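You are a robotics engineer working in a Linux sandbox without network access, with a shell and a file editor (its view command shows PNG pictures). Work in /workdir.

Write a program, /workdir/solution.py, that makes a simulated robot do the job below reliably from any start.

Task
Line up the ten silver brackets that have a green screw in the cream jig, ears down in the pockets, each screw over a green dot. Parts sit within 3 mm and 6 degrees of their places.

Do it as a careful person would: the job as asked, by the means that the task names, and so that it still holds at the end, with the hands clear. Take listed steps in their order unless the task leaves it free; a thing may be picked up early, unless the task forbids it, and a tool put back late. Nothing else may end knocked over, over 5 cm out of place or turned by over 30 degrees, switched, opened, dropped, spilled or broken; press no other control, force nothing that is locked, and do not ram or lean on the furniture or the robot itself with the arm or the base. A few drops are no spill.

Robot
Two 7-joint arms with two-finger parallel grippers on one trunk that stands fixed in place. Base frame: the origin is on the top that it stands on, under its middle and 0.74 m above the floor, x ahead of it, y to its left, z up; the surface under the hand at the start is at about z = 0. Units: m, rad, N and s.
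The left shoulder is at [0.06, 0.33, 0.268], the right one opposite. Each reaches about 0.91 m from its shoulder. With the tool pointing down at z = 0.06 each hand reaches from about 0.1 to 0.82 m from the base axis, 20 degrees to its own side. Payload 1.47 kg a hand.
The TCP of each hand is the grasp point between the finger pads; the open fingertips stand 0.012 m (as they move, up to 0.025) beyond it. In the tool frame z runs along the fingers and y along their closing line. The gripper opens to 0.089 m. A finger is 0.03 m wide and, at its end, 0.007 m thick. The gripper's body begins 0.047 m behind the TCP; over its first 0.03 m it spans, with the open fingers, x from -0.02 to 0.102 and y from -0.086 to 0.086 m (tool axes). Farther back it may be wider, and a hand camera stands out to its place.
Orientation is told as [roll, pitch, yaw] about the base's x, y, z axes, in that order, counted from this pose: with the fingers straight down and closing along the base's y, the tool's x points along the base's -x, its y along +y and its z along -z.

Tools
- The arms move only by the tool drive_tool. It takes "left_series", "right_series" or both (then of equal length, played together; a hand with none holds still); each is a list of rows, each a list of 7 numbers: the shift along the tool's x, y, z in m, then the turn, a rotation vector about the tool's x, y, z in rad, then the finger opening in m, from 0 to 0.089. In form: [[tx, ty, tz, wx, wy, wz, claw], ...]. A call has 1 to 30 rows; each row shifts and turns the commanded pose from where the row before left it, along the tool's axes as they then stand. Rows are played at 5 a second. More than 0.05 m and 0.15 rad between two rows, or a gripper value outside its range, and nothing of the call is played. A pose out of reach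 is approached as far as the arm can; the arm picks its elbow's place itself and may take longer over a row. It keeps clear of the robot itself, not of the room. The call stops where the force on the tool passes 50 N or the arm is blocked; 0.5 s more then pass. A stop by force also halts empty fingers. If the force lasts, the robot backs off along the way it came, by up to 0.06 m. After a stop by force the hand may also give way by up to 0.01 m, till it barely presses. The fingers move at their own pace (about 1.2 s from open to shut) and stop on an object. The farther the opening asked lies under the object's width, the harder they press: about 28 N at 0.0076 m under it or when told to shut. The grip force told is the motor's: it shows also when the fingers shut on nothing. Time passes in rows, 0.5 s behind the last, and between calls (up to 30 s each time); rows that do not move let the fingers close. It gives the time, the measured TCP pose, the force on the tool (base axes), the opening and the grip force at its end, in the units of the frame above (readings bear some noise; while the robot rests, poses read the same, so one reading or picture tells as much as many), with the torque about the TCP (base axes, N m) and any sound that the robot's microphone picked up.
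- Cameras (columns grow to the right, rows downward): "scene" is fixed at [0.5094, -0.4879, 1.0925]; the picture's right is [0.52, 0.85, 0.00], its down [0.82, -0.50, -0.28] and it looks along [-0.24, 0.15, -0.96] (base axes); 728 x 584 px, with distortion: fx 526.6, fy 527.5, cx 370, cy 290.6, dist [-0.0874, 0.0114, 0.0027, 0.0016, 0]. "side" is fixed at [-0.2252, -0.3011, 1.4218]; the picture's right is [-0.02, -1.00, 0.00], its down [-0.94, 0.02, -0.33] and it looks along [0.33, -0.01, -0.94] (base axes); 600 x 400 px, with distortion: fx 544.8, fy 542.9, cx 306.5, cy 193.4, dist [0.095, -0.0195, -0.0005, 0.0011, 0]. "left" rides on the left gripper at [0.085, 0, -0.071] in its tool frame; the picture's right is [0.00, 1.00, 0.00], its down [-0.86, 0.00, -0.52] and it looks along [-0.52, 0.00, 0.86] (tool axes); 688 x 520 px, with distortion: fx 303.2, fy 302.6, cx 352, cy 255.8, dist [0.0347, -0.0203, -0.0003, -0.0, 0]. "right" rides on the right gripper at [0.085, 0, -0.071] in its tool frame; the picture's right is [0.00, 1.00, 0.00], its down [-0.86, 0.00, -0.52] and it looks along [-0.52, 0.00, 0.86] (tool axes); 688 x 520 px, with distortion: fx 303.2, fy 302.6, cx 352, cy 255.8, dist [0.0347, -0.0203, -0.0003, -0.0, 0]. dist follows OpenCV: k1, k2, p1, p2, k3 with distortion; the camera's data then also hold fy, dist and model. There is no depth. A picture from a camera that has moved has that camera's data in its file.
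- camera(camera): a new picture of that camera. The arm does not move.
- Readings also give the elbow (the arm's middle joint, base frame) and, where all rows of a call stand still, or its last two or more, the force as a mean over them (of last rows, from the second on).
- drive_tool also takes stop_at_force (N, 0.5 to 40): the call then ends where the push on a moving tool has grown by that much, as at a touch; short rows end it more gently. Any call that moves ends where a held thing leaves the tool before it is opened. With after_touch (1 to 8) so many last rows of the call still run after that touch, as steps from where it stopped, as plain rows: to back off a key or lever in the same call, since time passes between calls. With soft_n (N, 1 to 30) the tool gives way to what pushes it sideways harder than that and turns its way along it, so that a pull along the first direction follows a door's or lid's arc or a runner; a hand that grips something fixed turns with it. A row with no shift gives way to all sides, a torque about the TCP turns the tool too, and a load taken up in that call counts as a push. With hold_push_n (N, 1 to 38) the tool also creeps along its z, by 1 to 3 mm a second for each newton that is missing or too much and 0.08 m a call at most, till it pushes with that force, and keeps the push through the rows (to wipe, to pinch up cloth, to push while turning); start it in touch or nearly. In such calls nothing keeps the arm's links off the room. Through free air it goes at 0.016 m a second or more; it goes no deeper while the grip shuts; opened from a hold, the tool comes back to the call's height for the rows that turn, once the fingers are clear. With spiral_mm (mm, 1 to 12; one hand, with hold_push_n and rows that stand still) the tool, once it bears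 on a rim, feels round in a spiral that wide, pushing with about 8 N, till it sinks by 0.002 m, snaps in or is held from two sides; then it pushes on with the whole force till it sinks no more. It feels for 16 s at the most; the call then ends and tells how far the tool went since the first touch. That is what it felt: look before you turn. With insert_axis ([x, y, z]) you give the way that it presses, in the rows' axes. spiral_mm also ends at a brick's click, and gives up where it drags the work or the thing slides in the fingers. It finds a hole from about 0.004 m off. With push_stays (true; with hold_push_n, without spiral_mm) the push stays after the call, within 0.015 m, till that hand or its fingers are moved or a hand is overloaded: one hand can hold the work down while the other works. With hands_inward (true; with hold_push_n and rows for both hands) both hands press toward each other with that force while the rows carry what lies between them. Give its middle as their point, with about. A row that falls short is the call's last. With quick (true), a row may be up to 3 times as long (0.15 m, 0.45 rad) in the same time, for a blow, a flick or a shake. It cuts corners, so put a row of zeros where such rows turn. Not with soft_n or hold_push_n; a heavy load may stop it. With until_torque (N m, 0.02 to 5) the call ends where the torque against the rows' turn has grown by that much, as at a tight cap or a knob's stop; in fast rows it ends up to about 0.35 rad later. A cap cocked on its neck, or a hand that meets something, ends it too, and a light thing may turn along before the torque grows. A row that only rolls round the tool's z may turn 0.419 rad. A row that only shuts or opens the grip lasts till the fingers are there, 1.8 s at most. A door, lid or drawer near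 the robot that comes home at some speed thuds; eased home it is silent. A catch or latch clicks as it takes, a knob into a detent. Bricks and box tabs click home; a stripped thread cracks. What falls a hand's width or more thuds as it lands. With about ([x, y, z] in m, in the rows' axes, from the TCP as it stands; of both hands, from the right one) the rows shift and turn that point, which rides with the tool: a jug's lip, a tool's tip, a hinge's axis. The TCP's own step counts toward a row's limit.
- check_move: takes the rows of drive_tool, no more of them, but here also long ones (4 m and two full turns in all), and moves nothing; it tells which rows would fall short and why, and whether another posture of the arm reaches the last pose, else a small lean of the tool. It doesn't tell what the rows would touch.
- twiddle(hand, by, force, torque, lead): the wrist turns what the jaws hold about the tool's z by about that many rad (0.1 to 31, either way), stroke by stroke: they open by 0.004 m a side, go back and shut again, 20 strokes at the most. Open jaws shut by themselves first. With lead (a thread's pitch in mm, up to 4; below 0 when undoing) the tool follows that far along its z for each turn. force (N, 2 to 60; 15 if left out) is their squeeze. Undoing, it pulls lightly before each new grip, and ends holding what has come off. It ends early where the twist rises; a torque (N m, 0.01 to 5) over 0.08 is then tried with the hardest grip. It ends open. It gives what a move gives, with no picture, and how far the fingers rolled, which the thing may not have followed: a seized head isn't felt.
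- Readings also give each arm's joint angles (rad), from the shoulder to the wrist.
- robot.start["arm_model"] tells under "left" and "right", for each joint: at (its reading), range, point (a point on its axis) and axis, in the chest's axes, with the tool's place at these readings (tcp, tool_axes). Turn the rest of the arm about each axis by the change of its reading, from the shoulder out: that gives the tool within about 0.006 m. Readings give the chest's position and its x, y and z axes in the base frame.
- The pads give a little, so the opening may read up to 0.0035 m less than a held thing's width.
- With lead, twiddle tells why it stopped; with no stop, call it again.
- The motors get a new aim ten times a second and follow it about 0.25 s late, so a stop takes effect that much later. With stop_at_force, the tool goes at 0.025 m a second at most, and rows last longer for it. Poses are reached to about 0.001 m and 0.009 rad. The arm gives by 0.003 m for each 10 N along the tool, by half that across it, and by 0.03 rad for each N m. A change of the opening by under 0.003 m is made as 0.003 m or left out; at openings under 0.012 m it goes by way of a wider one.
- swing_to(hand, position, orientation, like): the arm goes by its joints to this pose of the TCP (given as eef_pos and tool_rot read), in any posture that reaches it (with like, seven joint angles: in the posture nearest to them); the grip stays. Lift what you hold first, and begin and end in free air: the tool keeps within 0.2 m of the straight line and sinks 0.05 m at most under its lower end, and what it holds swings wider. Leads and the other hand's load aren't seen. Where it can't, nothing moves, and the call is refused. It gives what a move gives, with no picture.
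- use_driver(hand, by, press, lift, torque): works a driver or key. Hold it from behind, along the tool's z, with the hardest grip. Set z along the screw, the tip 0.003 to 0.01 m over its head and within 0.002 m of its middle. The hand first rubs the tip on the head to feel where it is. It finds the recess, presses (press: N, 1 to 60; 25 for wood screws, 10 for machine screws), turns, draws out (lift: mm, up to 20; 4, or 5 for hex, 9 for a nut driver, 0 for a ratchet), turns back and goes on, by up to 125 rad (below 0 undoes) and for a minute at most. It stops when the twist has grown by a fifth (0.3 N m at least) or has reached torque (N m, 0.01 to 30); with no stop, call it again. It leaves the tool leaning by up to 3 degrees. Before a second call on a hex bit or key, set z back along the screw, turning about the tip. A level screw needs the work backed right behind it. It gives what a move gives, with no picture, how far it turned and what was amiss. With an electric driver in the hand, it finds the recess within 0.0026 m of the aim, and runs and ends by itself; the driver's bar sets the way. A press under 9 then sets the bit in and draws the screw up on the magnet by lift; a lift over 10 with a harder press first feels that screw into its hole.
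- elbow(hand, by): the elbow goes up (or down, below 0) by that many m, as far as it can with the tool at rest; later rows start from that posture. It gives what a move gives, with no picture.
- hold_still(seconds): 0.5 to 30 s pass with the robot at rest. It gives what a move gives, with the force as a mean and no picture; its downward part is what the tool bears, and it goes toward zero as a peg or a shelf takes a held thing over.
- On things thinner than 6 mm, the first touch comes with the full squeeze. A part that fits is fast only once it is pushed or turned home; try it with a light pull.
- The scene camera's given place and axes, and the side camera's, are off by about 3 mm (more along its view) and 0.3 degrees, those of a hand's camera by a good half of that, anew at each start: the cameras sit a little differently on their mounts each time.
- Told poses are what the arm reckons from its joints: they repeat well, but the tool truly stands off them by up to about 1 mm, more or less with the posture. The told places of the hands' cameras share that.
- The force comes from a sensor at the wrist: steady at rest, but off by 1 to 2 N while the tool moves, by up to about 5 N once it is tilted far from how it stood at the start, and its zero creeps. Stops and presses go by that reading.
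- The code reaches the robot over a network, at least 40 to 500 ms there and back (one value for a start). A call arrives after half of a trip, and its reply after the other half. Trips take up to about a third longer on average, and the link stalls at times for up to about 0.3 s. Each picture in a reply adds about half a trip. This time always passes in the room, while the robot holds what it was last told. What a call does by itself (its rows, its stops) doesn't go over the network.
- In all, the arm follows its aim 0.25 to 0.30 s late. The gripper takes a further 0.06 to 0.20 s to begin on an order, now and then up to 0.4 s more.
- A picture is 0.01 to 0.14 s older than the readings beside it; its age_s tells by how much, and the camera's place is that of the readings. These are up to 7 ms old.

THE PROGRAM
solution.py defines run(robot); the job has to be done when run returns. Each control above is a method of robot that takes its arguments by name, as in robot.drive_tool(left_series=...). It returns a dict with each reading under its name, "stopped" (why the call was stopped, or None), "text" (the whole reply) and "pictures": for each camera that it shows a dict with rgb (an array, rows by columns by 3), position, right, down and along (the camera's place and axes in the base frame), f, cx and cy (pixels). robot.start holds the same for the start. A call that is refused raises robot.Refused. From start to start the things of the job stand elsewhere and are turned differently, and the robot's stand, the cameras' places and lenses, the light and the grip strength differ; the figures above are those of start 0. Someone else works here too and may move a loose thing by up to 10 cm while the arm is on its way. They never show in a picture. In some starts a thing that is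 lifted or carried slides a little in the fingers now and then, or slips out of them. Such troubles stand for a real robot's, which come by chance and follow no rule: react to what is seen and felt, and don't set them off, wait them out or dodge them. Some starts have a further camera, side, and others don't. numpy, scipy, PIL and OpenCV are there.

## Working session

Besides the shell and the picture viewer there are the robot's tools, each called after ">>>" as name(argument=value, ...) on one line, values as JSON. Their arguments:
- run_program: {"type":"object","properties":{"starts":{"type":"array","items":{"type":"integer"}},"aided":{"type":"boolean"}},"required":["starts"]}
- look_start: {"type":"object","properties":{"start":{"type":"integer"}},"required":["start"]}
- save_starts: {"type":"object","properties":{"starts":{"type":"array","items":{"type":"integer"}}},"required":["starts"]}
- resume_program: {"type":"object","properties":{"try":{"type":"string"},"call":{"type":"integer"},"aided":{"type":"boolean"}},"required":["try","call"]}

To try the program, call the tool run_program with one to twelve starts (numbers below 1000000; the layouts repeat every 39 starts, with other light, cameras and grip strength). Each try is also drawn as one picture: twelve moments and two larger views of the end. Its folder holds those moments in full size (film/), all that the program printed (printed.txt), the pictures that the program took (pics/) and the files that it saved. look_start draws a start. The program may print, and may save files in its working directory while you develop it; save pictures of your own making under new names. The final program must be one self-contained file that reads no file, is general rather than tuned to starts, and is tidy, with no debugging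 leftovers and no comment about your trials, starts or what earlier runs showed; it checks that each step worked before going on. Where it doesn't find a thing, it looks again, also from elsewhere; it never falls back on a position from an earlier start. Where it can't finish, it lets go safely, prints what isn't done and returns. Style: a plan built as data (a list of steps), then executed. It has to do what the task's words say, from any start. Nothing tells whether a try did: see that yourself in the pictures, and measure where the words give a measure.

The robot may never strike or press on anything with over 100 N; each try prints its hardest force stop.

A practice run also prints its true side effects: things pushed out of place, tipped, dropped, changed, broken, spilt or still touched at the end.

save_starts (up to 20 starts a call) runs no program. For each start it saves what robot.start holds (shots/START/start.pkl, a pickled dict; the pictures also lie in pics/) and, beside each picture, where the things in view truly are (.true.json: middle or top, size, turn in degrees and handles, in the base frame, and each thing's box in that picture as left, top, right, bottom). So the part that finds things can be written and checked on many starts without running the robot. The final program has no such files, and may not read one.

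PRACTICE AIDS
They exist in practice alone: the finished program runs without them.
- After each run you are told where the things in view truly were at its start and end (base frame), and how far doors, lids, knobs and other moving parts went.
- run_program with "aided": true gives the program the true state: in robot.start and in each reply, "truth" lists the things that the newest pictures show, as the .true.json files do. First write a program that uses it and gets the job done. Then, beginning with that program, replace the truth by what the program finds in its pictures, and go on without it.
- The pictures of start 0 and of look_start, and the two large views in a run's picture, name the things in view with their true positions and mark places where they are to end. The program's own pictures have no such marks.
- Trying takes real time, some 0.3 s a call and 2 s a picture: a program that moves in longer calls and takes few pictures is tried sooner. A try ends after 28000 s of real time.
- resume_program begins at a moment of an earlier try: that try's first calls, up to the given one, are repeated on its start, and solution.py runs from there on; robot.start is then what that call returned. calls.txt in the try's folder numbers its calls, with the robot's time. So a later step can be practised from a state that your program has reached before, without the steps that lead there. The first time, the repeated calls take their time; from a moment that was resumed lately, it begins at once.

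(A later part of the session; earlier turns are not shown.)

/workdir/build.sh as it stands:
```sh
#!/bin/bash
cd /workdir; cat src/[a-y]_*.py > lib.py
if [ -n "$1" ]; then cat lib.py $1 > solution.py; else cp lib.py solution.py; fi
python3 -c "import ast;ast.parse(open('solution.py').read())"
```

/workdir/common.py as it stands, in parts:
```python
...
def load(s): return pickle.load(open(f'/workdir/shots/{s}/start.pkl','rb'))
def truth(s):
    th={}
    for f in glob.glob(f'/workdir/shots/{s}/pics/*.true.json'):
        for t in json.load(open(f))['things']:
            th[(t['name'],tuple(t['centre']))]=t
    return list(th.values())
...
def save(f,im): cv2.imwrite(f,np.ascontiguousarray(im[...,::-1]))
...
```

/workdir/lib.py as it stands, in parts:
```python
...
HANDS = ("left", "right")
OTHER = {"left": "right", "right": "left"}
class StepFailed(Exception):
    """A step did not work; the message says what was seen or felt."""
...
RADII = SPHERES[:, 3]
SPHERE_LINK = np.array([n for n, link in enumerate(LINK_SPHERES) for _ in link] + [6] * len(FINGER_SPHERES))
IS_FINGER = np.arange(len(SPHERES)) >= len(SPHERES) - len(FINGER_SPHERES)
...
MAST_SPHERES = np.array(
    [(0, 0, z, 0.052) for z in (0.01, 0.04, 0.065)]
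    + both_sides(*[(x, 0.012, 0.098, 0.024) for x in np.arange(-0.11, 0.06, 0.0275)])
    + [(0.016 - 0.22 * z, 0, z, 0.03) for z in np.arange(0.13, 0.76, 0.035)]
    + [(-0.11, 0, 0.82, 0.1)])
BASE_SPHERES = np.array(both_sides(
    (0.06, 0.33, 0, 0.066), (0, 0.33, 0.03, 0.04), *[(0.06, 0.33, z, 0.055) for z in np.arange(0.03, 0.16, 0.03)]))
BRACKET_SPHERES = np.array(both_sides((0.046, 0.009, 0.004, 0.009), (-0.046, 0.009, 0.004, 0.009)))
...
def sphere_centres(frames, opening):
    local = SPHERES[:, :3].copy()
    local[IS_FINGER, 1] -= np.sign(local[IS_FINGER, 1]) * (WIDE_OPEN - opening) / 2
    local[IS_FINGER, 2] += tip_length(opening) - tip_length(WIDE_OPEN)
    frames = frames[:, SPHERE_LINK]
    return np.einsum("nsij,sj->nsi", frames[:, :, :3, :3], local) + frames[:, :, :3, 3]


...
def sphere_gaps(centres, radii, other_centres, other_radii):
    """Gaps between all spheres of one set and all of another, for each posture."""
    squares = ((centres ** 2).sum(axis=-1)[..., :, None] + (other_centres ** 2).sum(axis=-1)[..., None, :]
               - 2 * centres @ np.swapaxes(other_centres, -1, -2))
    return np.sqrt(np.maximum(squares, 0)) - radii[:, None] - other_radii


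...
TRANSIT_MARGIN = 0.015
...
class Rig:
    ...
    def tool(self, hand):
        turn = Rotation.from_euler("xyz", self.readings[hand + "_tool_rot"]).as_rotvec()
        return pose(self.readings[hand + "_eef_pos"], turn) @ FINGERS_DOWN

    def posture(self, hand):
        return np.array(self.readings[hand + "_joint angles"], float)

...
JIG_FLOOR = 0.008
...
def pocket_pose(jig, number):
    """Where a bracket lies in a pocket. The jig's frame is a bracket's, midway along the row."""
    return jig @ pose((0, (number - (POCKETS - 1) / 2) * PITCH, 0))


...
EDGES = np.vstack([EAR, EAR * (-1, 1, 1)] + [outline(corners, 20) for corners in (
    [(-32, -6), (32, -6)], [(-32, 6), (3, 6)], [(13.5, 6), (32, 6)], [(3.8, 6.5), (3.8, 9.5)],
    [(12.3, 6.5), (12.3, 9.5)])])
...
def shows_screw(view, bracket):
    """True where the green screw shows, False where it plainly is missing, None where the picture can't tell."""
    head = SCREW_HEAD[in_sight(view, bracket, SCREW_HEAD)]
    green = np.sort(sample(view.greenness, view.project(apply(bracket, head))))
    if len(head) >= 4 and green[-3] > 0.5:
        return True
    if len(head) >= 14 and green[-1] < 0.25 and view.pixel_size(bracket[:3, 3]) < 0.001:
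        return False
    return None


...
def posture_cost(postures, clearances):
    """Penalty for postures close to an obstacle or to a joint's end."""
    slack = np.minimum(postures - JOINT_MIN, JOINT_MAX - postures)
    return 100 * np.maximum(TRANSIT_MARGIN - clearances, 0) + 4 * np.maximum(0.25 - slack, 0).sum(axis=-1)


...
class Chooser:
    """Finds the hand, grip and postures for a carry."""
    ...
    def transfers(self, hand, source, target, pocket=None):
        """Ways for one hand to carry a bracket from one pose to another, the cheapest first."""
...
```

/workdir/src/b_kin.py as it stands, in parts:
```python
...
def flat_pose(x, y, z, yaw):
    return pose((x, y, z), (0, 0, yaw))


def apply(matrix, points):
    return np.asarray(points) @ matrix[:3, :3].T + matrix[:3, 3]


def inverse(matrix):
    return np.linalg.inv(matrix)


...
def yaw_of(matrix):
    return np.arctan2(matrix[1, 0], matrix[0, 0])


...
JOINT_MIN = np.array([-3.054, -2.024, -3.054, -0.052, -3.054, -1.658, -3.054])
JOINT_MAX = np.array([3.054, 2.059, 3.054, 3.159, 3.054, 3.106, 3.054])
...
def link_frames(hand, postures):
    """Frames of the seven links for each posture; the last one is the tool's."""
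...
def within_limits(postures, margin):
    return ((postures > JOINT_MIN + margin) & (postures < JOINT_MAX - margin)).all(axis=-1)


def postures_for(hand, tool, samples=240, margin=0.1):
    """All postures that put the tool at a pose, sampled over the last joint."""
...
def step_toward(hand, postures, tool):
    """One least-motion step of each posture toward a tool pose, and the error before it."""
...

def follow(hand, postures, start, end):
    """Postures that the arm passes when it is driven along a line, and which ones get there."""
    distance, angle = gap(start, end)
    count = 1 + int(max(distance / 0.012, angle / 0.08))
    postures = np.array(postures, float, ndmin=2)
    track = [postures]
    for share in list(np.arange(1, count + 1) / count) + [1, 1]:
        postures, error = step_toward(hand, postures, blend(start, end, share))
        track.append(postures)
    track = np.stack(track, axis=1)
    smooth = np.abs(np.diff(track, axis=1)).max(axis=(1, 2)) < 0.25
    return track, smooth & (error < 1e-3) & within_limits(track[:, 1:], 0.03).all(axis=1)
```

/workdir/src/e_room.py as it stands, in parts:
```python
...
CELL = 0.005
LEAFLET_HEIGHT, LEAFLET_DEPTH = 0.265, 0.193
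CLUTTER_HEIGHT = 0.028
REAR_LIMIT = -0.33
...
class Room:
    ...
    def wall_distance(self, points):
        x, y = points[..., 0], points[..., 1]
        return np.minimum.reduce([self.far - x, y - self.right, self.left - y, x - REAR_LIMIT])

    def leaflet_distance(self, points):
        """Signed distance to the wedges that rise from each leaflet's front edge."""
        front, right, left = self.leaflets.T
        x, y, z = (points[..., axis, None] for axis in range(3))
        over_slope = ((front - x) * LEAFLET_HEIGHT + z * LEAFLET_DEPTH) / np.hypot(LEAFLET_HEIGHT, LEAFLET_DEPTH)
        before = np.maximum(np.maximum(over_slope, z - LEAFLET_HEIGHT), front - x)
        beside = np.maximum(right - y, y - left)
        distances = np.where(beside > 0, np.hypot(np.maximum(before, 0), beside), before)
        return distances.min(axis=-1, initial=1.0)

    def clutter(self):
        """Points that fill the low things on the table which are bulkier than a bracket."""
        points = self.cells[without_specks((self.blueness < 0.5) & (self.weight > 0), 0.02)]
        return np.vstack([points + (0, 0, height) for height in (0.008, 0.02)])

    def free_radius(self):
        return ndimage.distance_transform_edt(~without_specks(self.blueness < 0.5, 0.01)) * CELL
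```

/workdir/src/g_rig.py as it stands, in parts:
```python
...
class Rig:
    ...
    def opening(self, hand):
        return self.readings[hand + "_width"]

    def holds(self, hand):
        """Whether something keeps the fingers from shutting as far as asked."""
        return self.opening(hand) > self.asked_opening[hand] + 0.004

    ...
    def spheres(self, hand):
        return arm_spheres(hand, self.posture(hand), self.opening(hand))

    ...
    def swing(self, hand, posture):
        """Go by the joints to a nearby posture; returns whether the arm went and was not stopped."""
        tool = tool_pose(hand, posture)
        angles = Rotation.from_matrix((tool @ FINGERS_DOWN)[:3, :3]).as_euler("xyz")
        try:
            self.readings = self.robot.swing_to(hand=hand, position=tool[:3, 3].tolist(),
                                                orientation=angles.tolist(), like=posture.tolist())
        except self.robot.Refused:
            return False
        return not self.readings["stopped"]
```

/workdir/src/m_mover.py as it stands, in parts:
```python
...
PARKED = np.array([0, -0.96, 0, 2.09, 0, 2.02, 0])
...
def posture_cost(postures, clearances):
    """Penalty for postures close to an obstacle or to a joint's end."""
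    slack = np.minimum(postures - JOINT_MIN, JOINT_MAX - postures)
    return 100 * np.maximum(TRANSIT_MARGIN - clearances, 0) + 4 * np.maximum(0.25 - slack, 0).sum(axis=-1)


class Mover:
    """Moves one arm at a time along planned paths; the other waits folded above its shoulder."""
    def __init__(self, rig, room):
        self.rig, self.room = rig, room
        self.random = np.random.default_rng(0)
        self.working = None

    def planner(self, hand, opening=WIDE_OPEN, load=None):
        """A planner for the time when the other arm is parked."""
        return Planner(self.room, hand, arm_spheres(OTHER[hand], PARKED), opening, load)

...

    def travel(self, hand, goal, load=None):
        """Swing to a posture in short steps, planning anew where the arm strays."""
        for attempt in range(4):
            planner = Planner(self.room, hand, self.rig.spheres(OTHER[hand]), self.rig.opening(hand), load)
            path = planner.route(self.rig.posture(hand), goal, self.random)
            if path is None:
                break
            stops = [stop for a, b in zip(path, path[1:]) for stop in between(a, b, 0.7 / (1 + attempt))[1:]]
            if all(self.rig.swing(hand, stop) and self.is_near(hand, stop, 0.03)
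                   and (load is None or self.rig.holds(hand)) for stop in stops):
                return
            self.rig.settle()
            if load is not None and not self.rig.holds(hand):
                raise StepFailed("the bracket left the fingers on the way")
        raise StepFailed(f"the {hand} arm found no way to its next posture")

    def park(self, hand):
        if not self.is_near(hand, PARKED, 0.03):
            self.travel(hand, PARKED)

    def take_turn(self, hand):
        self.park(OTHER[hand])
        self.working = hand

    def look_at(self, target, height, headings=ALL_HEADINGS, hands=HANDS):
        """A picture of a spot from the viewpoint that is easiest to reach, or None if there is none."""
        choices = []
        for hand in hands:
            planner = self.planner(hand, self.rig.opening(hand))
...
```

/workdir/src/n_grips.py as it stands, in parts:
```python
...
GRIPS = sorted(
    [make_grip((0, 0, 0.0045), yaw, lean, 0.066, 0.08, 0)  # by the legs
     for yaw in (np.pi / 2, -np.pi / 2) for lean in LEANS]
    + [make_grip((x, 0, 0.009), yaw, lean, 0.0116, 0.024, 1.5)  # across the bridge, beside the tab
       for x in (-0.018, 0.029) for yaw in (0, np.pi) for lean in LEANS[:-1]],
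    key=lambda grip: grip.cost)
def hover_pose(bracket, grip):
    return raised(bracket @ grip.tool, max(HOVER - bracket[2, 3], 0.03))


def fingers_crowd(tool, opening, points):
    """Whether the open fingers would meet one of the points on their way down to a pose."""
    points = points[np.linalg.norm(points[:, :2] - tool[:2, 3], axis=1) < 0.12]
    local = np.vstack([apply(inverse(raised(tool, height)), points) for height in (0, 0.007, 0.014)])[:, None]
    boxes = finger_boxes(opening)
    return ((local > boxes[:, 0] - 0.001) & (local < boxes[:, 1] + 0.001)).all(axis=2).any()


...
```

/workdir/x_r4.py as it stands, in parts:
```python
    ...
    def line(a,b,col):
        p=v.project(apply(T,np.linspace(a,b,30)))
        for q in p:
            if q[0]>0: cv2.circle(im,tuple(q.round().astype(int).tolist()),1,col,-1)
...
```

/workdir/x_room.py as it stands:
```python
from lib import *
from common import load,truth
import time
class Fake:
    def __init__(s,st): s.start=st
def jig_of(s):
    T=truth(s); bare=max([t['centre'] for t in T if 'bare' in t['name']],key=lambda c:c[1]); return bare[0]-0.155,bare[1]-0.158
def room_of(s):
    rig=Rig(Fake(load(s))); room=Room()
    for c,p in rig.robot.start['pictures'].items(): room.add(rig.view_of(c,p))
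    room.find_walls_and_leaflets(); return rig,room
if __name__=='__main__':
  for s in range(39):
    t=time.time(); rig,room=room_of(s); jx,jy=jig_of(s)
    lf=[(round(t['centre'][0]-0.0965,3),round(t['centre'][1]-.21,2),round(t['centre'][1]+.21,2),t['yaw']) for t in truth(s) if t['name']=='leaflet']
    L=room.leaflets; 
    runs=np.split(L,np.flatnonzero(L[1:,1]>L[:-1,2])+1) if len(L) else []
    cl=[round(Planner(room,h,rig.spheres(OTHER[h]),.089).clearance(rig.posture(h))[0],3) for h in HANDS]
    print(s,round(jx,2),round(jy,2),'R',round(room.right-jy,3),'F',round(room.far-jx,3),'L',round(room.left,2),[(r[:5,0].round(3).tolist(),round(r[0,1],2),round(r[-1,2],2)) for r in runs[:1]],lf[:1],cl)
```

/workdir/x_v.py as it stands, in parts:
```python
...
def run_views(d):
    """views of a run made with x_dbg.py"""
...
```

```bash
cd /workdir && cp -r src /tmp/src_012 && python3 - <<'E'
import re
def sub(f,a,b,n=1):
    s=open(f).read(); assert s.count(a)>=1,(f,a); open(f,'w').write(s.replace(a,b) if n==0 else s.replace(a,b,n))
sub('src/e_room.py',"LEAFLET_HEIGHT, LEAFLET_DEPTH = 0.265, 0.193\n","LEAFLET_HEIGHT, LEAFLET_RUN, LEAFLET_DEPTH = 0.265, 0.135, 0.193  # a sloping sheet and the stand behind it\n")
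sub('src/e_room.py',"+ z * LEAFLET_DEPTH) / np.hypot(LEAFLET_HEIGHT, LEAFLET_DEPTH)","+ z * LEAFLET_RUN) / np.hypot(LEAFLET_HEIGHT, LEAFLET_RUN)")
s=open('src/e_room.py').read(); i=s.index("    def free_radius"); open('src/e_room.py','w').write(s[:i].rstrip()+"\n\n\n")
sub('src/b_kin.py',"def follow(hand, postures, start, end):","def follow(hand, postures, start, end, jerkiest):")
sub('src/b_kin.py',"max(axis=(1, 2)) < 0.25","max(axis=(1, 2)) < jerkiest")
E
cat > src/f_paths.py <<'E'
# ------------------------------------------------------------ path planning

JOINT_WEIGHTS = np.array([1, 1, 1, 1, 0.7, 0.7, 0.25])
SELF_PAIRS = ((SPHERE_LINK >= 4, SPHERE_LINK <= 1, 0.02),
              (SPHERE_LINK == 6, (SPHERE_LINK >= 2) & (SPHERE_LINK <= 4), 0.015))


def effort(a, b):
    return np.linalg.norm((a - b) * JOINT_WEIGHTS, axis=-1)


def between(a, b, step=0.03):
    return np.linspace(a, b, 2 + int(effort(a, b) / step))


@dataclass
class Planner:
    """Tests and finds paths for one arm while the other stands still."""
    room: Room
    hand: str
    other_arm: np.ndarray
    opening: float
    load: np.ndarray = None  # pose of a held bracket in the tool's frame

    def clearances(self, postures, in_transit=True):
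        """For each posture and kind of obstacle: 0 where the gap is only just safe, 1 where it is ample."""
        frames = link_frames(self.hand, postures)
        centres = sphere_centres(frames, self.opening)
        gaps = [(sphere_gaps(centres[:, a], RADII[a], centres[:, b], RADII[b]), least, least + 0.015)
                for a, b, least in SELF_PAIRS]
        radii, is_tip, far_out = RADII, IS_FINGER, SPHERE_LINK >= 3
        if self.load is not None:
            ears = apply(self.load, BRACKET_SPHERES[:, :3]) @ np.swapaxes(frames[:, 6, :3, :3], 1, 2)
            centres = np.concatenate([centres, ears + frames[:, 6, None, :3, 3]], axis=1)
            radii = np.append(radii, BRACKET_SPHERES[:, 3])
            is_tip, far_out = (np.append(mask, [True] * len(BRACKET_SPHERES)) for mask in (is_tip, far_out))
        padded = radii + np.where(is_tip, 0.026, 0.018) * (np.arange(len(radii)) < len(RADII))
        heights = centres[..., 2] - radii - CLUTTER_HEIGHT
        gaps += [
            (self.room.wall_distance(centres) - radii, 0.018, 0.045),
            (self.room.leaflet_distance(centres) - radii, 0.01, 0.04),
            (heights + 0.008 * is_tip if in_transit else heights[:, ~is_tip], 0, 0.015),
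            (sphere_gaps(centres[:, far_out], padded[far_out], BASE_SPHERES[:, :3], BASE_SPHERES[:, 3]), 0, 0.015),
            (sphere_gaps(centres, radii, MAST_SPHERES[:, :3], MAST_SPHERES[:, 3]), 0.003, 0.035),
            (sphere_gaps(centres, radii, self.other_arm[:, :3], self.other_arm[:, 3]), 0.03, 0.05)]
        return np.column_stack([(values.reshape(len(frames), -1).min(axis=1) - least) / (ample - least)
                                for values, least, ample in gaps])

    def stances(self, tool):
        """Clear postures for a tool pose in free air, and their least clearances."""
        postures = postures_for(self.hand, tool)
        if len(postures) == 0:
            return postures, np.zeros(0)
        clearances = self.clearances(postures).min(axis=1)
        return postures[clearances > 0], clearances[clearances > 0]

    def descents(self, postures, top, bottom, jerkiest=0.12):
        """Least clearance on the straight way down from each posture; negative where it can't be driven."""
        track, reached = follow(self.hand, postures, top, bottom, jerkiest)
        track = track[:, ::-2]
        clearances = self.clearances(track.reshape(-1, 7), in_transit=False).reshape(len(track), -1).min(axis=1)
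        return np.where(reached, clearances, -1.0)

    def leg_test(self, start, goal, ample):
        """A test for the legs of a trip, which may only come as close to things as its ends do, and near them."""
        ends = np.array([start, goal])
        at_ends = self.clearances(ends) - 0.1

        def is_clear(a, b):
            postures = between(a, b)
            near_ends = (at_ends + 2 * ample * effort(postures[:, None], ends)[..., None]).min(axis=1)
            return within_limits(b, 0.02) and (self.clearances(postures) >= np.minimum(near_ends, ample)).all()

        return is_clear

    def route(self, start, goal, random, level_only=False, direct=True):
        """Waypoints from one posture to another, or None. A load is kept low and level if that can be."""
        detours = (start + goal) / 2 + random.normal(size=(40, 7)) * np.linspace(0.05, 0.6, 40)[:, None]
        paths = [[start, goal]] * direct + [[start, via, goal] for via in detours if within_limits(via, 0.08)]
        tests = [self.leg_test(start, goal, ample) for ample in (1, 0.5)]
        if self.load is not None:
            for path in filter(None, map(self.levelled, paths)):
                if all(map(tests[1], path, path[1:])):
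                    return path
        if level_only:
            return None
        for is_clear, patience in zip(tests, (150, 600)):
            path = next((path for path in paths if all(map(is_clear, path, path[1:]))), None)
            path = path or grown_path(start, goal, is_clear, random, patience)
            if path:
                return path
        return None

    def levelled(self, path):
        """The path bent so that the load stays as high and as upright as at its ends, or None."""
        postures = np.vstack([between(a, b, 0.35)[:-1] for a, b in zip(path, path[1:])] + [path[-1]])
        first, last = link_frames(self.hand, [path[0], path[-1]])[:, 6] @ self.load
        heights = np.linspace(first[2, 3], last[2, 3], len(postures))
        for _ in range(6):
            loads = link_frames(self.hand, postures)[:, 6] @ self.load
            goals = np.array([flat_pose(*load[:2, 3], height, yaw_of(load)) for load, height in zip(loads, heights)])
            postures, error = step_toward(self.hand, postures, goals @ inverse(self.load))
        postures[0], postures[-1] = path[0], path[-1]
        if error[1:-1].max(initial=0) < 0.002 and effort(postures[1:], postures[:-1]).max() < 0.7:
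            return list(postures)
        return None


def grown_path(start, goal, is_clear, random, patience):
    """Two random trees grown toward each other; the path between them is then cut short."""
    trees = [[[start]], [[goal]]]

    def extend(tree, target):
        branch = min(tree, key=lambda path: effort(path[-1], target))
        share = min(1, 0.5 / max(effort(branch[-1], target), 1e-9))
        step = branch[-1] + share * (target - branch[-1])
        if not is_clear(branch[-1], step):
            return None
        tree.append(branch + [step])
        return tree[-1]

    for turn in range(patience):
        target = start + random.random() * (goal - start) + random.normal(size=7) * random.uniform(0.2, 1.5)
        grown = met = extend(trees[turn % 2], np.clip(target, JOINT_MIN + 0.1, JOINT_MAX - 0.1))
        while met:
            met = extend(trees[1 - turn % 2], grown[-1])
            if met and effort(met[-1], grown[-1]) < 1e-6:
                path = grown + met[-2::-1]
                return cut_short(path[::-1] if turn % 2 else path, is_clear)
    return None


def cut_short(path, is_clear):
    if len(path) <= 2:
        return path
    farthest = next((n for n in range(len(path) - 1, 1, -1) if is_clear(path[0], path[n])), 1)
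    return [path[0]] + cut_short(path[farthest:], is_clear)


E
python3 - <<'E'
def sub(f,a,b):
    s=open(f).read(); assert s.count(a)==1,(f,a); open(f,'w').write(s.replace(a,b))
sub('/workdir/src/m_mover.py','''    """Penalty for postures close to an obstacle or to a joint's end."""
    slack = np.minimum(postures - JOINT_MIN, JOINT_MAX - postures)
    return 100 * np.maximum(TRANSIT_MARGIN - clearances, 0) + 4 * np.maximum(0.25 - slack, 0).sum(axis=-1)
''','''    """Penalty for postures close to an obstacle, to a joint's end or to an upright upper arm, which steers badly."""
    slack = np.minimum(postures - JOINT_MIN, JOINT_MAX - postures)
    return (1.5 * np.maximum(1 - clearances, 0) + 4 * np.maximum(0.25 - slack, 0).sum(axis=-1)
            + 4 * np.maximum(0.2 - np.abs(postures[:, 1]), 0))
''')
E
./build.sh && cat > x_choose.py <<'E'
from x_room import *
import sys,collections
cnt=collections.Counter()
for s in map(int,sys.argv[1:]):
    rig,room=room_of(s); jx,jy=jig_of(s); jig=flat_pose(jx,jy-0.007,JIG_FLOOR,0); mv=Mover(rig,room)
    # truth-like leaflet for planning tests
    lf=[t for t in truth(s) if t['name']=='leaflet' and abs(t['centre'][1]-jy)<0.3]
    if lf: c=lf[0]['centre']; room.leaflets=np.array([[c[0]-0.1,c[1]-0.215,c[1]+0.215],[c[0]-0.1,jy+0.56,jy+1.0]])
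    B=[flat_pose(*t['centre'][:2],0,np.radians(t['yaw'])) for t in truth(s) if t['name']=='zinc bracket']
    bare=[flat_pose(*t['centre'][:2],0,np.radians(t['yaw'])) for t in truth(s) if 'bare' in t['name']]
    B.sort(key=lambda b:(b[1,3]<0,np.linalg.norm(b[:2,3]-jig[:2,3]))); free=list(range(10)); Q={h:PARKED for h in HANDS}; rig.posture=lambda h:Q[h]
    t0=time.time(); line=[]
    while B:
        b=B.pop(0); obs=np.vstack([apply(o,EDGES[:,0]) for o in B+bare]+[room.clutter()]); ch=Chooser(mv,obs); best=None
        for h in (HANDS if b[1,3]>0 else HANDS[::-1]):
            for n in (free[::-1] if h=='left' else free):
                tr=ch.transfers(h,b,pocket_pose(jig,n),n)
                if tr: best=tr[0]; break
            if best: break
        if not best: line.append(f'NONE{b[:2,3].round(2)}'); continue
        h=best.hand; free.remove(best.pocket); g=best.grip
        if mv.working!=h: Q[h]=PARKED
        mv.working=h
        r1=mv.planner(h,g.opening).route(Q[h],best.over_source,mv.random)
        pl=mv.planner(h,g.width,inverse(g.tool)); r2=pl.route(best.over_source,best.over_target,mv.random); Q[h]=best.over_target
        zmax=max((link_frames(h,between(a,c))[:,6]@pl.load)[:,2,3].max() for a,c in zip(r2,r2[1:])) if r2 else -1
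        lean=int(round(np.degrees(np.arcsin(g.tool[2,0]))))
        line.append(f"{h[0]}{best.pocket}{'A' if g.width>.05 else 'B'}{lean or ''}:{best.cost:.1f}"+(f'[{len(r1) if r1 else "X"}]' if not r1 or len(r1)>3 else '')+(f'(z{zmax:.2f}@{b[0,3]:.2f},{b[1,3]:.2f})' if not 0<zmax<0.065 else ''))
    print(s,round(jx,2),round(jy,2),' '.join(line),round(time.time()-t0),flush=True)
E
export OMP_NUM_THREADS=1 OPENBLAS_NUM_THREADS=1; (python3 x_choose.py $(seq 0 19) > /tmp/c0.txt 2>&1 &) ; python3 x_choose.py $(seq 20 38) > /tmp/c1.txt 2>&1; sleep 20; cat /tmp/c0.txt /tmp/c1.txt
```

```text
0 0.3 -0.3 l9A:1.0 l8A:5.1 l7A:4.8 r0A:5.1 r1A:0.8 r2A:5.1[4] r3A:1.1 r4B:2.3 r5A:1.1 r6B:2.9 8
1 0.3 0.0 l9A:0.9 l8A:6.0 l7A:5.5 l6A:0.8 l5A:1.0 l4A:1.0 r0A:1.1 r1A15:2.3[4] r2A:0.9 r3A:0.8 4
2 0.3 -0.1 l9A:0.9 l8A:1.2 l7A:1.7(z0.17@0.56,0.19) l6A:0.8 r0A15:1.6 r1A:1.1 r2A30:3.6 r3A:0.7 r4A:0.8 r5A-15:1.3 2
3 0.3 -0.1 l9A:1.0 l8A15:3.5[6](z0.08@0.04,0.12) l7A-15:2.5[7] l6A:0.9 r0A:1.5 r1A:0.7 r2B:2.1 r3A15:1.2 r4A:1.4 r5A:1.1[4] 6
4 0.3 -0.1 l9A-15:5.4 l8A:0.9 l7A:0.7 r0A:1.5 r1A-15:5.4 r2A:6.2 r3A:0.7 r4A-15:2.4 r5A:1.0 r6B:2.5[4] 6
5 0.3 -0.1 l9A:4.9 l8A:1.0 l7A:5.1 l6A:4.7 l5A:0.9 r0A:1.7 r1A:2.0 r2A:0.9 r3A:1.0 r4B:2.7[5] 8
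6 0.25 -0.35 r0B-15:2.9 r1A:1.1 r2A15:2.8 r3B:3.1 r4B30:3.8 r5B:3.1 r6A30:4.2 r7A:1.8(z0.20@0.39,-0.72) r8A-15:2.2 r9A-15:2.0 6
7 0.2 -0.3 l9A-15:2.7 l8A:0.7 r0A:1.3 r1A:4.6 r2A15:1.2 r3B-15:4.4[5] r4B:3.7 r5B:3.4 r6A-15:2.3[4] r7A-15:1.8 7
8 0.3 -0.1 l9B30:3.9 l8A:0.9 l7A-15:1.6 l6B:2.4[5](z0.21@0.61,0.18) r0A:1.4 r1B15:3.4 r2A:0.9 r3A:1.0 r4A:1.0 r5A15:1.7 4
9 0.25 -0.05 l9A-15:1.1 l8A:1.3 l7B30:4.5 l6A-30:4.3(z0.29@0.09,0.23) l5B:3.3 r0A:2.3[4] r1A-15:7.1[4] r2A:0.9 r3B15:4.1 r4A:1.2 6
10 0.25 -0.05 l9A-15:2.1 l8B30:6.5(z-1.00@0.04,0.23) l7A:0.9 l6A:1.1 r0A:1.6 r1A:0.8 r2A:5.1 r3B:2.8 r4A:1.0 r5A-15:3.5[4] 6
11 0.3 0.0 l9A:0.9 l8A:4.9 l7A:0.7 l6A:0.7 l5A:0.8 r0B:2.8 r1A:1.3 r2B:2.8 r3A-15:1.4 r4A:1.4[6](z0.37@0.60,-0.34) 5
12 0.3 0.0 l9A:0.9 l8A:1.7 l7A:0.8 l6A:1.7 l5A:1.0 r0A:1.1 r1A:1.4 r2A:1.3 r3A:1.2 r4A:1.9 2
13 0.3 -0.1 l9A-15:1.5 l8A:0.4 l7A:1.1 r0A:1.4 r1A:1.3 r2A-15:2.0 r3A:0.9 r4A15:1.4 r5A:1.2 r6A-15:2.2 2
14 0.3 0.0 l9A15:1.9 l8A:1.0[4] l7A-15:2.0[4] l6A:4.6 l5A:1.0(z0.19@0.57,0.32) r0A:1.3 r1A-15:1.2 r2A:0.7 r3A-15:2.0 r4A-15:1.5 4
15 0.3 -0.05 l9A:0.9 l8A:1.6[4] l7A:0.8 l6A:0.6 l5A:0.7 r0A:1.2 r1A:0.8 r2A:0.6 r3B:2.7(z0.21@0.56,-0.33) r4B:2.6 3
16 0.3 -0.4 l9A:0.8 r0B:2.5 r1A-15:2.2 r2A:5.0 r3A:1.1 r4A:5.0 r5A:1.2 r6A:1.4 r7A:2.3 r8A:1.7 6
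17 0.3 -0.4 r0A:1.0 r1A:0.6 r2A:1.6 r3A:0.6 r4A:4.8 r5A:4.9 r6B:2.9 r7A:5.3 r8B:2.9 r9A-15:1.6 9
18 0.25 -0.05 l9A:2.2 l8A15:1.5 l7A:1.4 l6A-15:1.6 l5A:0.8 r0A:1.3[4] r1A:1.3 r2A:1.0 r3A:2.0[5] r4A-15:2.3 3
19 0.3 0.0 l9A:1.0 l8A:5.0 l7A:0.8 l6A-15:5.7 l5B:2.5[4] r0B:2.9 r1A:0.9 r2A:1.1 r3A-15:1.8 r4A:0.9 4
20 0.3 -0.05 l9A15:1.2 l8A:0.6 l7B-15:2.9 l6A:1.0 r0A:1.2 r1A-15:1.8[4] r2A:2.2[4] r3A-15:1.8 r4A:1.1 r5A:1.2 2
21 0.3 0.0 l9A:0.9 l8A:1.0 l7A:1.5[4] l6A:0.8 r0A:1.5 r1A:0.6 r2B15:3.1 r3A:1.1 r4A:0.9 r5B:2.7 3
22 0.3 -0.1 l9A:0.9 l8B15:3.6 l7A:1.4 r0A:5.4 r1A:1.5 r2A:2.0 r3A:0.9 r4A15:1.5 r5A-15:1.8 r6B:3.0 5
23 0.3 0.0 l9B-15:3.7 l8A:1.6 l7A:1.4 l6A:1.1[4] l5A:1.0 r0A:1.1 r1A:1.2 r2A-15:6.8 r3A:1.4 r4A:1.5 3
24 0.3 -0.3 l9B30:4.3 r0A:1.1 r1B-15:2.9 r2A:1.0 r3B-15:3.2 r4A:1.2 r5A:4.8 r6A:1.1 r7A:5.5 r8B:3.1[5] 7
25 0.3 0.0 l9A:1.2 l8A:4.4 l7A:1.0 l6B:2.6[6] r0B-15:4.3(z0.17@0.15,-0.00) r1A:1.0 r2A:0.8 r3A:0.5 r4A:1.7[4] r5A:1.1[4] 6
26 0.3 0.0 l9A-15:5.3 l8A:0.9 l7A-15:5.9 l6A-15:1.3[4] l5A:0.8 r0A:1.4 r1A:4.8 r2B-15:3.8[4](z0.16@0.06,-0.20) r3B-15:2.8 r4A-15:1.4(z0.44@0.61,-0.37) 8
27 0.25 -0.1 l9A-15:1.2 l8A-15:1.9 l7A:1.4[4] l6A:5.0 l5A:0.8 r0B:3.1[4] r1B:2.9 r2A:0.7 r3A-15:1.4 r4A-15:2.6 5
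28 0.3 -0.3 l9A:1.0 r0A-15:2.6 r1A:0.9 r2A:0.5 r3A:1.0 r4A:1.1 r5A-15:5.8 r6A:1.2 r7A:0.9 r8A:1.2 3
29 0.3 0.0 l9A:4.9 l8A:0.9 l7A-15:5.8 l6A:1.0 r0A:1.0 r1A:4.9 r2A:0.4 r3B:3.2[6] r4A:0.8 r5A:5.3[4](z0.28@0.61,-0.38) 7
30 0.25 -0.15 l9A:0.7 l8B:2.6 l7A:1.0 l6A:1.2 l5A:1.0 r0A:1.6 r1B-15:6.1[4](z0.11@0.04,-0.19) r3B-15:4.0[4] r2A:1.0 r4A15:1.7 4
31 0.25 -0.15 l9A:1.1 l8B15:2.9 l7B:2.2 l6B-15:4.7[5](z0.42@0.07,0.18) r0A:1.4[4] r1A:5.2 r2A:1.5 r3A:1.6 r4A:1.1 r5A:1.2 6
32 0.3 0.0 l9A:1.6 l8B:2.7 l7B30:4.4(z0.12@0.34,0.32) l6A:1.1 l5B:2.5 r0A:1.2 r1A:1.2[4] r2A:0.9 r3B-15:3.3[5] r4B:3.1 5
33 0.3 -0.1 l9A-15:2.7 l8B:2.1 l7A:0.7 r0A:1.6 r1A15:1.7 r2A-15:2.2(z0.68@0.10,-0.08) r3A15:1.6 r4B:2.4 r5A:2.3 r6B:3.4[4](z0.35@0.64,-0.46) 6
34 0.3 -0.2 l9A:0.8 l8A:0.6 l7A:1.5 l6A:0.7 r0A:1.2 r1A:1.6 r2B-15:3.9 r3A:0.8 r4B:2.8 r5A:1.4 3
35 0.25 -0.05 l9B:2.7 l8B-30:4.7 l7B-15:3.7(z0.11@-0.01,0.21) l6A:5.0 l5A15:1.5[5](z0.16@0.58,0.26) r0A:1.6 r1A:0.7 r2B:6.6 r3A:0.8 r4A-15:1.3 7
36 0.2 -0.2 l9B:2.4 l8A:2.1 l7B:2.4 l6A:2.2(z0.11@0.10,0.18) r0A15:2.5[4] r1B30:6.5[6] r2B15:4.3 r3A15:2.9 r4B:2.5 r5A:1.0 6
37 0.3 -0.2 l9B:2.5 l8A:0.7 l7A-15:5.7 l6A:1.1 r0A:5.3 r1A:0.9 r2A-15:1.8 r3A:0.7 r4A:1.2 r5A:1.5[4](z0.34@0.59,-0.57) 5
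38 0.3 0.0 l9A:0.9 l8A:5.2 l7B:2.5 l6A:1.0 l5A:0.8 r0A:1.0 r1A:0.8 r2A:0.9 r3A:0.9 r4A-15:1.5 3
```

```bash
cd /workdir && python3 - <<'E'
s=open('src/n_grips.py').read(); i=s.index("@dataclass\nclass Transfer")
open('src/n_grips.py','w').write(s[:i]+'''@dataclass
class Transfer:
    """One carry: who takes the bracket how, from which posture, and to which pocket."""
    cost: float
    hand: str
    grip: Grip
    over_source: np.ndarray
    over_pocket: np.ndarray
    pocket: int
    is_level: bool


class Chooser:
    """Finds the hand, grip and postures for carrying one bracket."""

    def __init__(self, mover, source, obstacles, failed_grips):
        self.mover, self.source, self.obstacles, self.failed_grips = mover, source, obstacles, failed_grips
        self.known = {}

    def approaches(self, hand, grip, bracket):
        """Postures over a bracket's place from which the hand can go straight down, and their costs."""
        key = (hand, grip, bracket.tobytes())
        if key not in self.known:
            planner = self.mover.planner(hand, grip.opening)
            top, bottom = hover_pose(bracket, grip), bracket @ grip.tool
            postures, clearances = planner.stances(top)
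            if len(postures):
                stride = 1 + len(postures) // 60
                postures = postures[::stride]
                clearances = np.minimum(clearances[::stride], planner.descents(postures, top, bottom))
            usable = clearances > 0
            self.known[key] = postures[usable], posture_cost(postures[usable], clearances[usable])
        return self.known[key]

    def posture_pairs(self, hand, grip, seat):
        """A few unlike pairs of postures over the bracket and over its seat, with their costs; the cheapest first."""
        starts, start_costs = self.approaches(hand, grip, self.source)
        if len(starts) == 0:
            return
        ends, end_costs = self.approaches(hand, grip, seat)
        start_costs = (start_costs + 0.2 * effort(starts, self.mover.rig.posture(hand)) + grip.cost
                       + 4 * fingers_crowd(self.source @ grip.tool, grip.opening, self.obstacles)
                       + 2 * self.failed_grips.count(grip))
        costs = start_costs[:, None] + 0.6 * effort(starts[:, None], ends) + end_costs
        for _ in range(3):
            if not np.isfinite(costs).any():
                return
            start, end = np.unravel_index(costs.argmin(), costs.shape)
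            yield costs[start, end], starts[start], ends[end]
            costs[np.ix_(effort(starts, starts[start]) < 1, effort(ends, ends[end]) < 1)] = np.inf

    def route(self, hand, grip, start, end, **options):
        planner = self.mover.planner(hand, grip.width, inverse(grip.tool))
        return planner.route(start, end, self.mover.random, **options)

    def cheapest(self, hand, pocket, seat):
        """The cheapest carry by one hand into one pocket, or None. One that can't stay low and level costs more."""
        best = None
        for grip in GRIPS:
            if best and best.cost < grip.cost + 1:
                break
            for cost, start, end in self.posture_pairs(hand, grip, seat):
                if best and best.cost <= cost:
                    break
                is_level = self.route(hand, grip, start, end, level_only=True) is not None
                if is_level or not best or cost + 8 < best.cost:
                    best = Transfer(cost + 8 * (not is_level), hand, grip, start, end, pocket, is_level)
        return best

    def choose(self, seats):
        """A carry into the first of the seats (hand, pocket, pose) that allows a level one, else any, else None."""
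        others = []
        for transfer in filter(None, (self.cheapest(*seat) for seat in seats)):
            if transfer.is_level:
                return transfer
            others.append(transfer)
        return next((transfer for transfer in sorted(others, key=lambda transfer: transfer.cost)
                     if self.route(transfer.hand, transfer.grip, transfer.over_source, transfer.over_pocket)), None)


''')
s=open('x_choose.py').read()
a=s.index("ch=Chooser"); b=s.index("        if not best:")
s=s[:a]+"ch=Chooser(mv,b,obs,[]); t1=time.time()\n        best=ch.choose([(h,n,pocket_pose(jig,n)) for h in (HANDS if b[1,3]>0 else HANDS[::-1]) for n in (free[::-1] if h=='left' else free)]); t1=time.time()-t1\n"+s[b:]
s=s.replace("over_target","over_pocket").replace("""if not 0<zmax<0.065 else ''))""","""if not 0<zmax<0.065 else '')+(f'<{t1:.0f}s>' if t1>8 else ''))""")
open('x_choose.py','w').write(s)
E
./build.sh; export OMP_NUM_THREADS=1 OPENBLAS_NUM_THREADS=1; (python3 x_choose.py $(seq 0 19) > /tmp/c0.txt 2>&1 &) ; python3 x_choose.py $(seq 20 38) > /tmp/c1.txt 2>&1; sleep 20; cat /tmp/c0.txt /tmp/c1.txt | grep -E "z|<|NONE|X|rror"; cat /tmp/c0.txt /tmp/c1.txt | wc -l
```

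```text
3 0.3 -0.1 l9A:1.0 l8B:4.0[4](z0.12@0.04,0.12) l7A-15:2.2 l6A:0.8 r0A:1.5 r1A:0.7 r2B:2.1 r3A15:1.2 r4A:1.4[5] r5A:1.2 4
4 0.3 -0.1 l9A-15:5.4 l8A:0.9 l7A:0.7 r0A:1.5 r1A-15:5.4 r2A:6.2 r3A:0.7 r4A-15:2.4 r5A:1.0 r6B:2.5[4](z0.55@0.60,-0.45) 6
6 0.25 -0.35 r0B-15:2.9 r1A:1.1 r2A15:2.8 r3B:3.1 r4B30:3.8 r5B:3.1 r6A30:4.2 r7A:1.9 r8A-15:2.2(z0.18@0.57,-0.04) r9A-15:2.0 7
7 0.2 -0.3 l9A-15:2.7 l8A:0.7 r0A:1.3 r1A:4.6 r2A15:1.2 r3B-15:4.4[7] r4B:3.8 r5B:3.8[4] r6B-15:4.6(z0.21@0.49,-0.61) r7A-15:2.0 12
8 0.3 -0.1 l9B30:3.9 l8A:0.9 l7A-15:1.6 l6B:2.4[4](z0.17@0.61,0.18) r0A:1.4 r1B15:3.4 r2A:0.9 r3A:1.0 r4A:1.0 r5A15:1.7 5
30 0.25 -0.15 l9A:0.7 l8B:2.6 l7A:1.0 l6A:1.2 l5A:1.0[4](z0.24@0.46,0.17) r0A:1.6 r2B:3.7(z0.11@0.04,-0.19) r3B-15:3.5 r1A:1.0 r4A15:1.8 5
31 0.25 -0.15 l9A:1.1 l8B15:2.9 l7B:2.2 l6B-15:5.4[4] r0A:1.4 r1A:5.2 r2A:1.5 r3A:1.6 r4A:1.1 r5A:1.2(z0.08@0.48,-0.51) 6
33 0.3 -0.1 l9A-15:2.7 l8B:2.1 l7A:0.7 r0A:1.6 r1A15:1.7 r2A-15:2.3 r3A15:1.4 r4B:2.7 r5A:2.3 r6B:11.2(z0.28@0.64,-0.46) 9
34 0.3 -0.2 l9A:0.8 l8A:0.6 l7A:1.5 l6A:0.7 r0A:1.2 r1A:1.6 r2B-15:3.9 r3A:0.8 r4B:2.8 r5A:1.4(z0.39@0.55,-0.59) 3
35 0.25 -0.05 l9B:2.7 l8B-30:4.7 l7B-15:3.7 l6A:5.0 l5A15:1.5[4](z0.24@0.58,0.26) r0A:1.6 r1A:0.7 r2B:6.6 r3A:0.8 r4A-15:1.3 7
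39
```

```bash
cd /workdir && python3 - <<'E'
def sub(f,a,b):
    s=open(f).read(); assert s.count(a)==1,(f,a); open(f,'w').write(s.replace(a,b))
f='src/f_paths.py'
sub(f,'''SELF_PAIRS = (''','''DETOURS = np.random.default_rng(0).normal(size=(50, 7)) * np.linspace(0.05, 0.6, 50)[:, None]
SELF_PAIRS = (''')
sub(f,'''level_only=False, direct=True):''','''level_only=False, skip=0):''')
sub(f,'''        detours = (start + goal) / 2 + random.normal(size=(40, 7)) * np.linspace(0.05, 0.6, 40)[:, None]
        paths = [[start, goal]] * direct + [[start, via, goal] for via in detours if within_limits(via, 0.08)]
''','''        vias = (start + goal) / 2 + DETOURS
        paths = ([[start, goal]] + [[start, via, goal] for via in vias[within_limits(vias, 0.08)]])[skip:]
''')
s=open('src/m_mover.py').read()
a=s.index("    def travel("); b=s.index("    def park(")
s=s[:a]+'''    def travel(self, hand, goal, load=None):
        """Swing to a posture in short steps, planning anew where a step is refused or the arm strays."""
        for attempt in range(5):
            planner = Planner(self.room, hand, self.rig.spheres(OTHER[hand]), self.rig.opening(hand), load)
            path = planner.route(self.rig.posture(hand), goal, self.random, skip=8 * max(attempt - 1, 0))
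            if path is None:
                break
            for stop in (stop for a, b in zip(path, path[1:]) for stop in between(a, b, 0.7 / (1 + attempt))[1:]):
                if not self.step(planner, stop):
                    break
            else:
                return
        raise StepFailed(f"the {hand} arm found no way to its next posture")

    def step(self, planner, stop):
        """One swing, if the way from where the arm truly stands is clear; returns whether it was made."""
        hand, before = planner.hand, self.rig.posture(planner.hand)
        if not planner.leg_test(before, stop, 0.25)(before, stop) or not self.rig.swing(hand, stop):
            return False
        if planner.load is not None and not self.rig.holds(hand):
            raise StepFailed("the bracket left the fingers on the way")
        if self.rig.readings["stopped"]:
            self.bumps += 1
            self.rig.swing(hand, before)
            raise StepFailed(f"the {hand} arm met something on its way")
        return True

'''+s[b:]
s=s.replace("        self.working = None\n","        self.working = None\n        self.bumps = 0\n")
open('src/m_mover.py','w').write(s)
sub('src/g_rig.py','returns whether the arm went and was not stopped."""','returns False where that is refused."""')
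sub('src/g_rig.py','        return not self.readings["stopped"]','        return True')
E
./build.sh; export OMP_NUM_THREADS=1 OPENBLAS_NUM_THREADS=1; (python3 x_choose.py $(seq 0 19) > /tmp/c0.txt 2>&1 &) ; python3 x_choose.py $(seq 20 38) > /tmp/c1.txt 2>&1; sleep 20; cat /tmp/c0.txt /tmp/c1.txt | grep -E "z|<|NONE|X|rror"; cat /tmp/c0.txt /tmp/c1.txt | wc -l
```

```text
39
```

```bash
cd /workdir && grep -n -A14 "no room" runs/012_start6/printed.txt | cut -c1-150 | head -40; python3 - <<'E'
from x_v import *
vs,_,_=run_views('012_start6')
ims=[vs[i].rgb.astype(np.uint8) for i in (27,28,29,30,31,32)]
save('t.png',np.vstack([np.hstack(ims[:3]),np.hstack(ims[3:])])[::1,::1])
E
```

```text
58:seat bracket 5 of 10: the right arm has no room to go down
59-DBG failure at [ 0.2497 -0.3771  0.069 ] time: 206.4
60-left_eef_pos: [0.2, 0.3301, 0.4477]
61-left_tool_rot: [0.002, -0.005, 3.141]
62-left_ft_force: [-0.1, 0.1, 0.0]
63-left_mean force: [-0.15, -0.01, 0.1]
64-left_ft_torque: [-0.01, -0.02, -0.01]
65-left_wi
66-DBG pic 28 210.8
67-DBG pic 29 218.3
68-DBG pic 30 223.4
69-DBG 223.4 right 4 0.066 0.0 1.5 [ 0.232 -0.04 ]
70-DBG swing right True [ 1.14 -0.18 -0.87  2.52  1.01 -0.96 -0.18] [ 1.43  0.02 -1.04  2.45  0.18 -0.97 -0.23] [ 1.13  0.01 -0.74  2.45  0.18 -0.97 -
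71-DBG pic 31 236.3
72-DBG hover 0.99 [ 0.2324 -0.0381  0.0008] -61.2 0.0018 0.0 True
```

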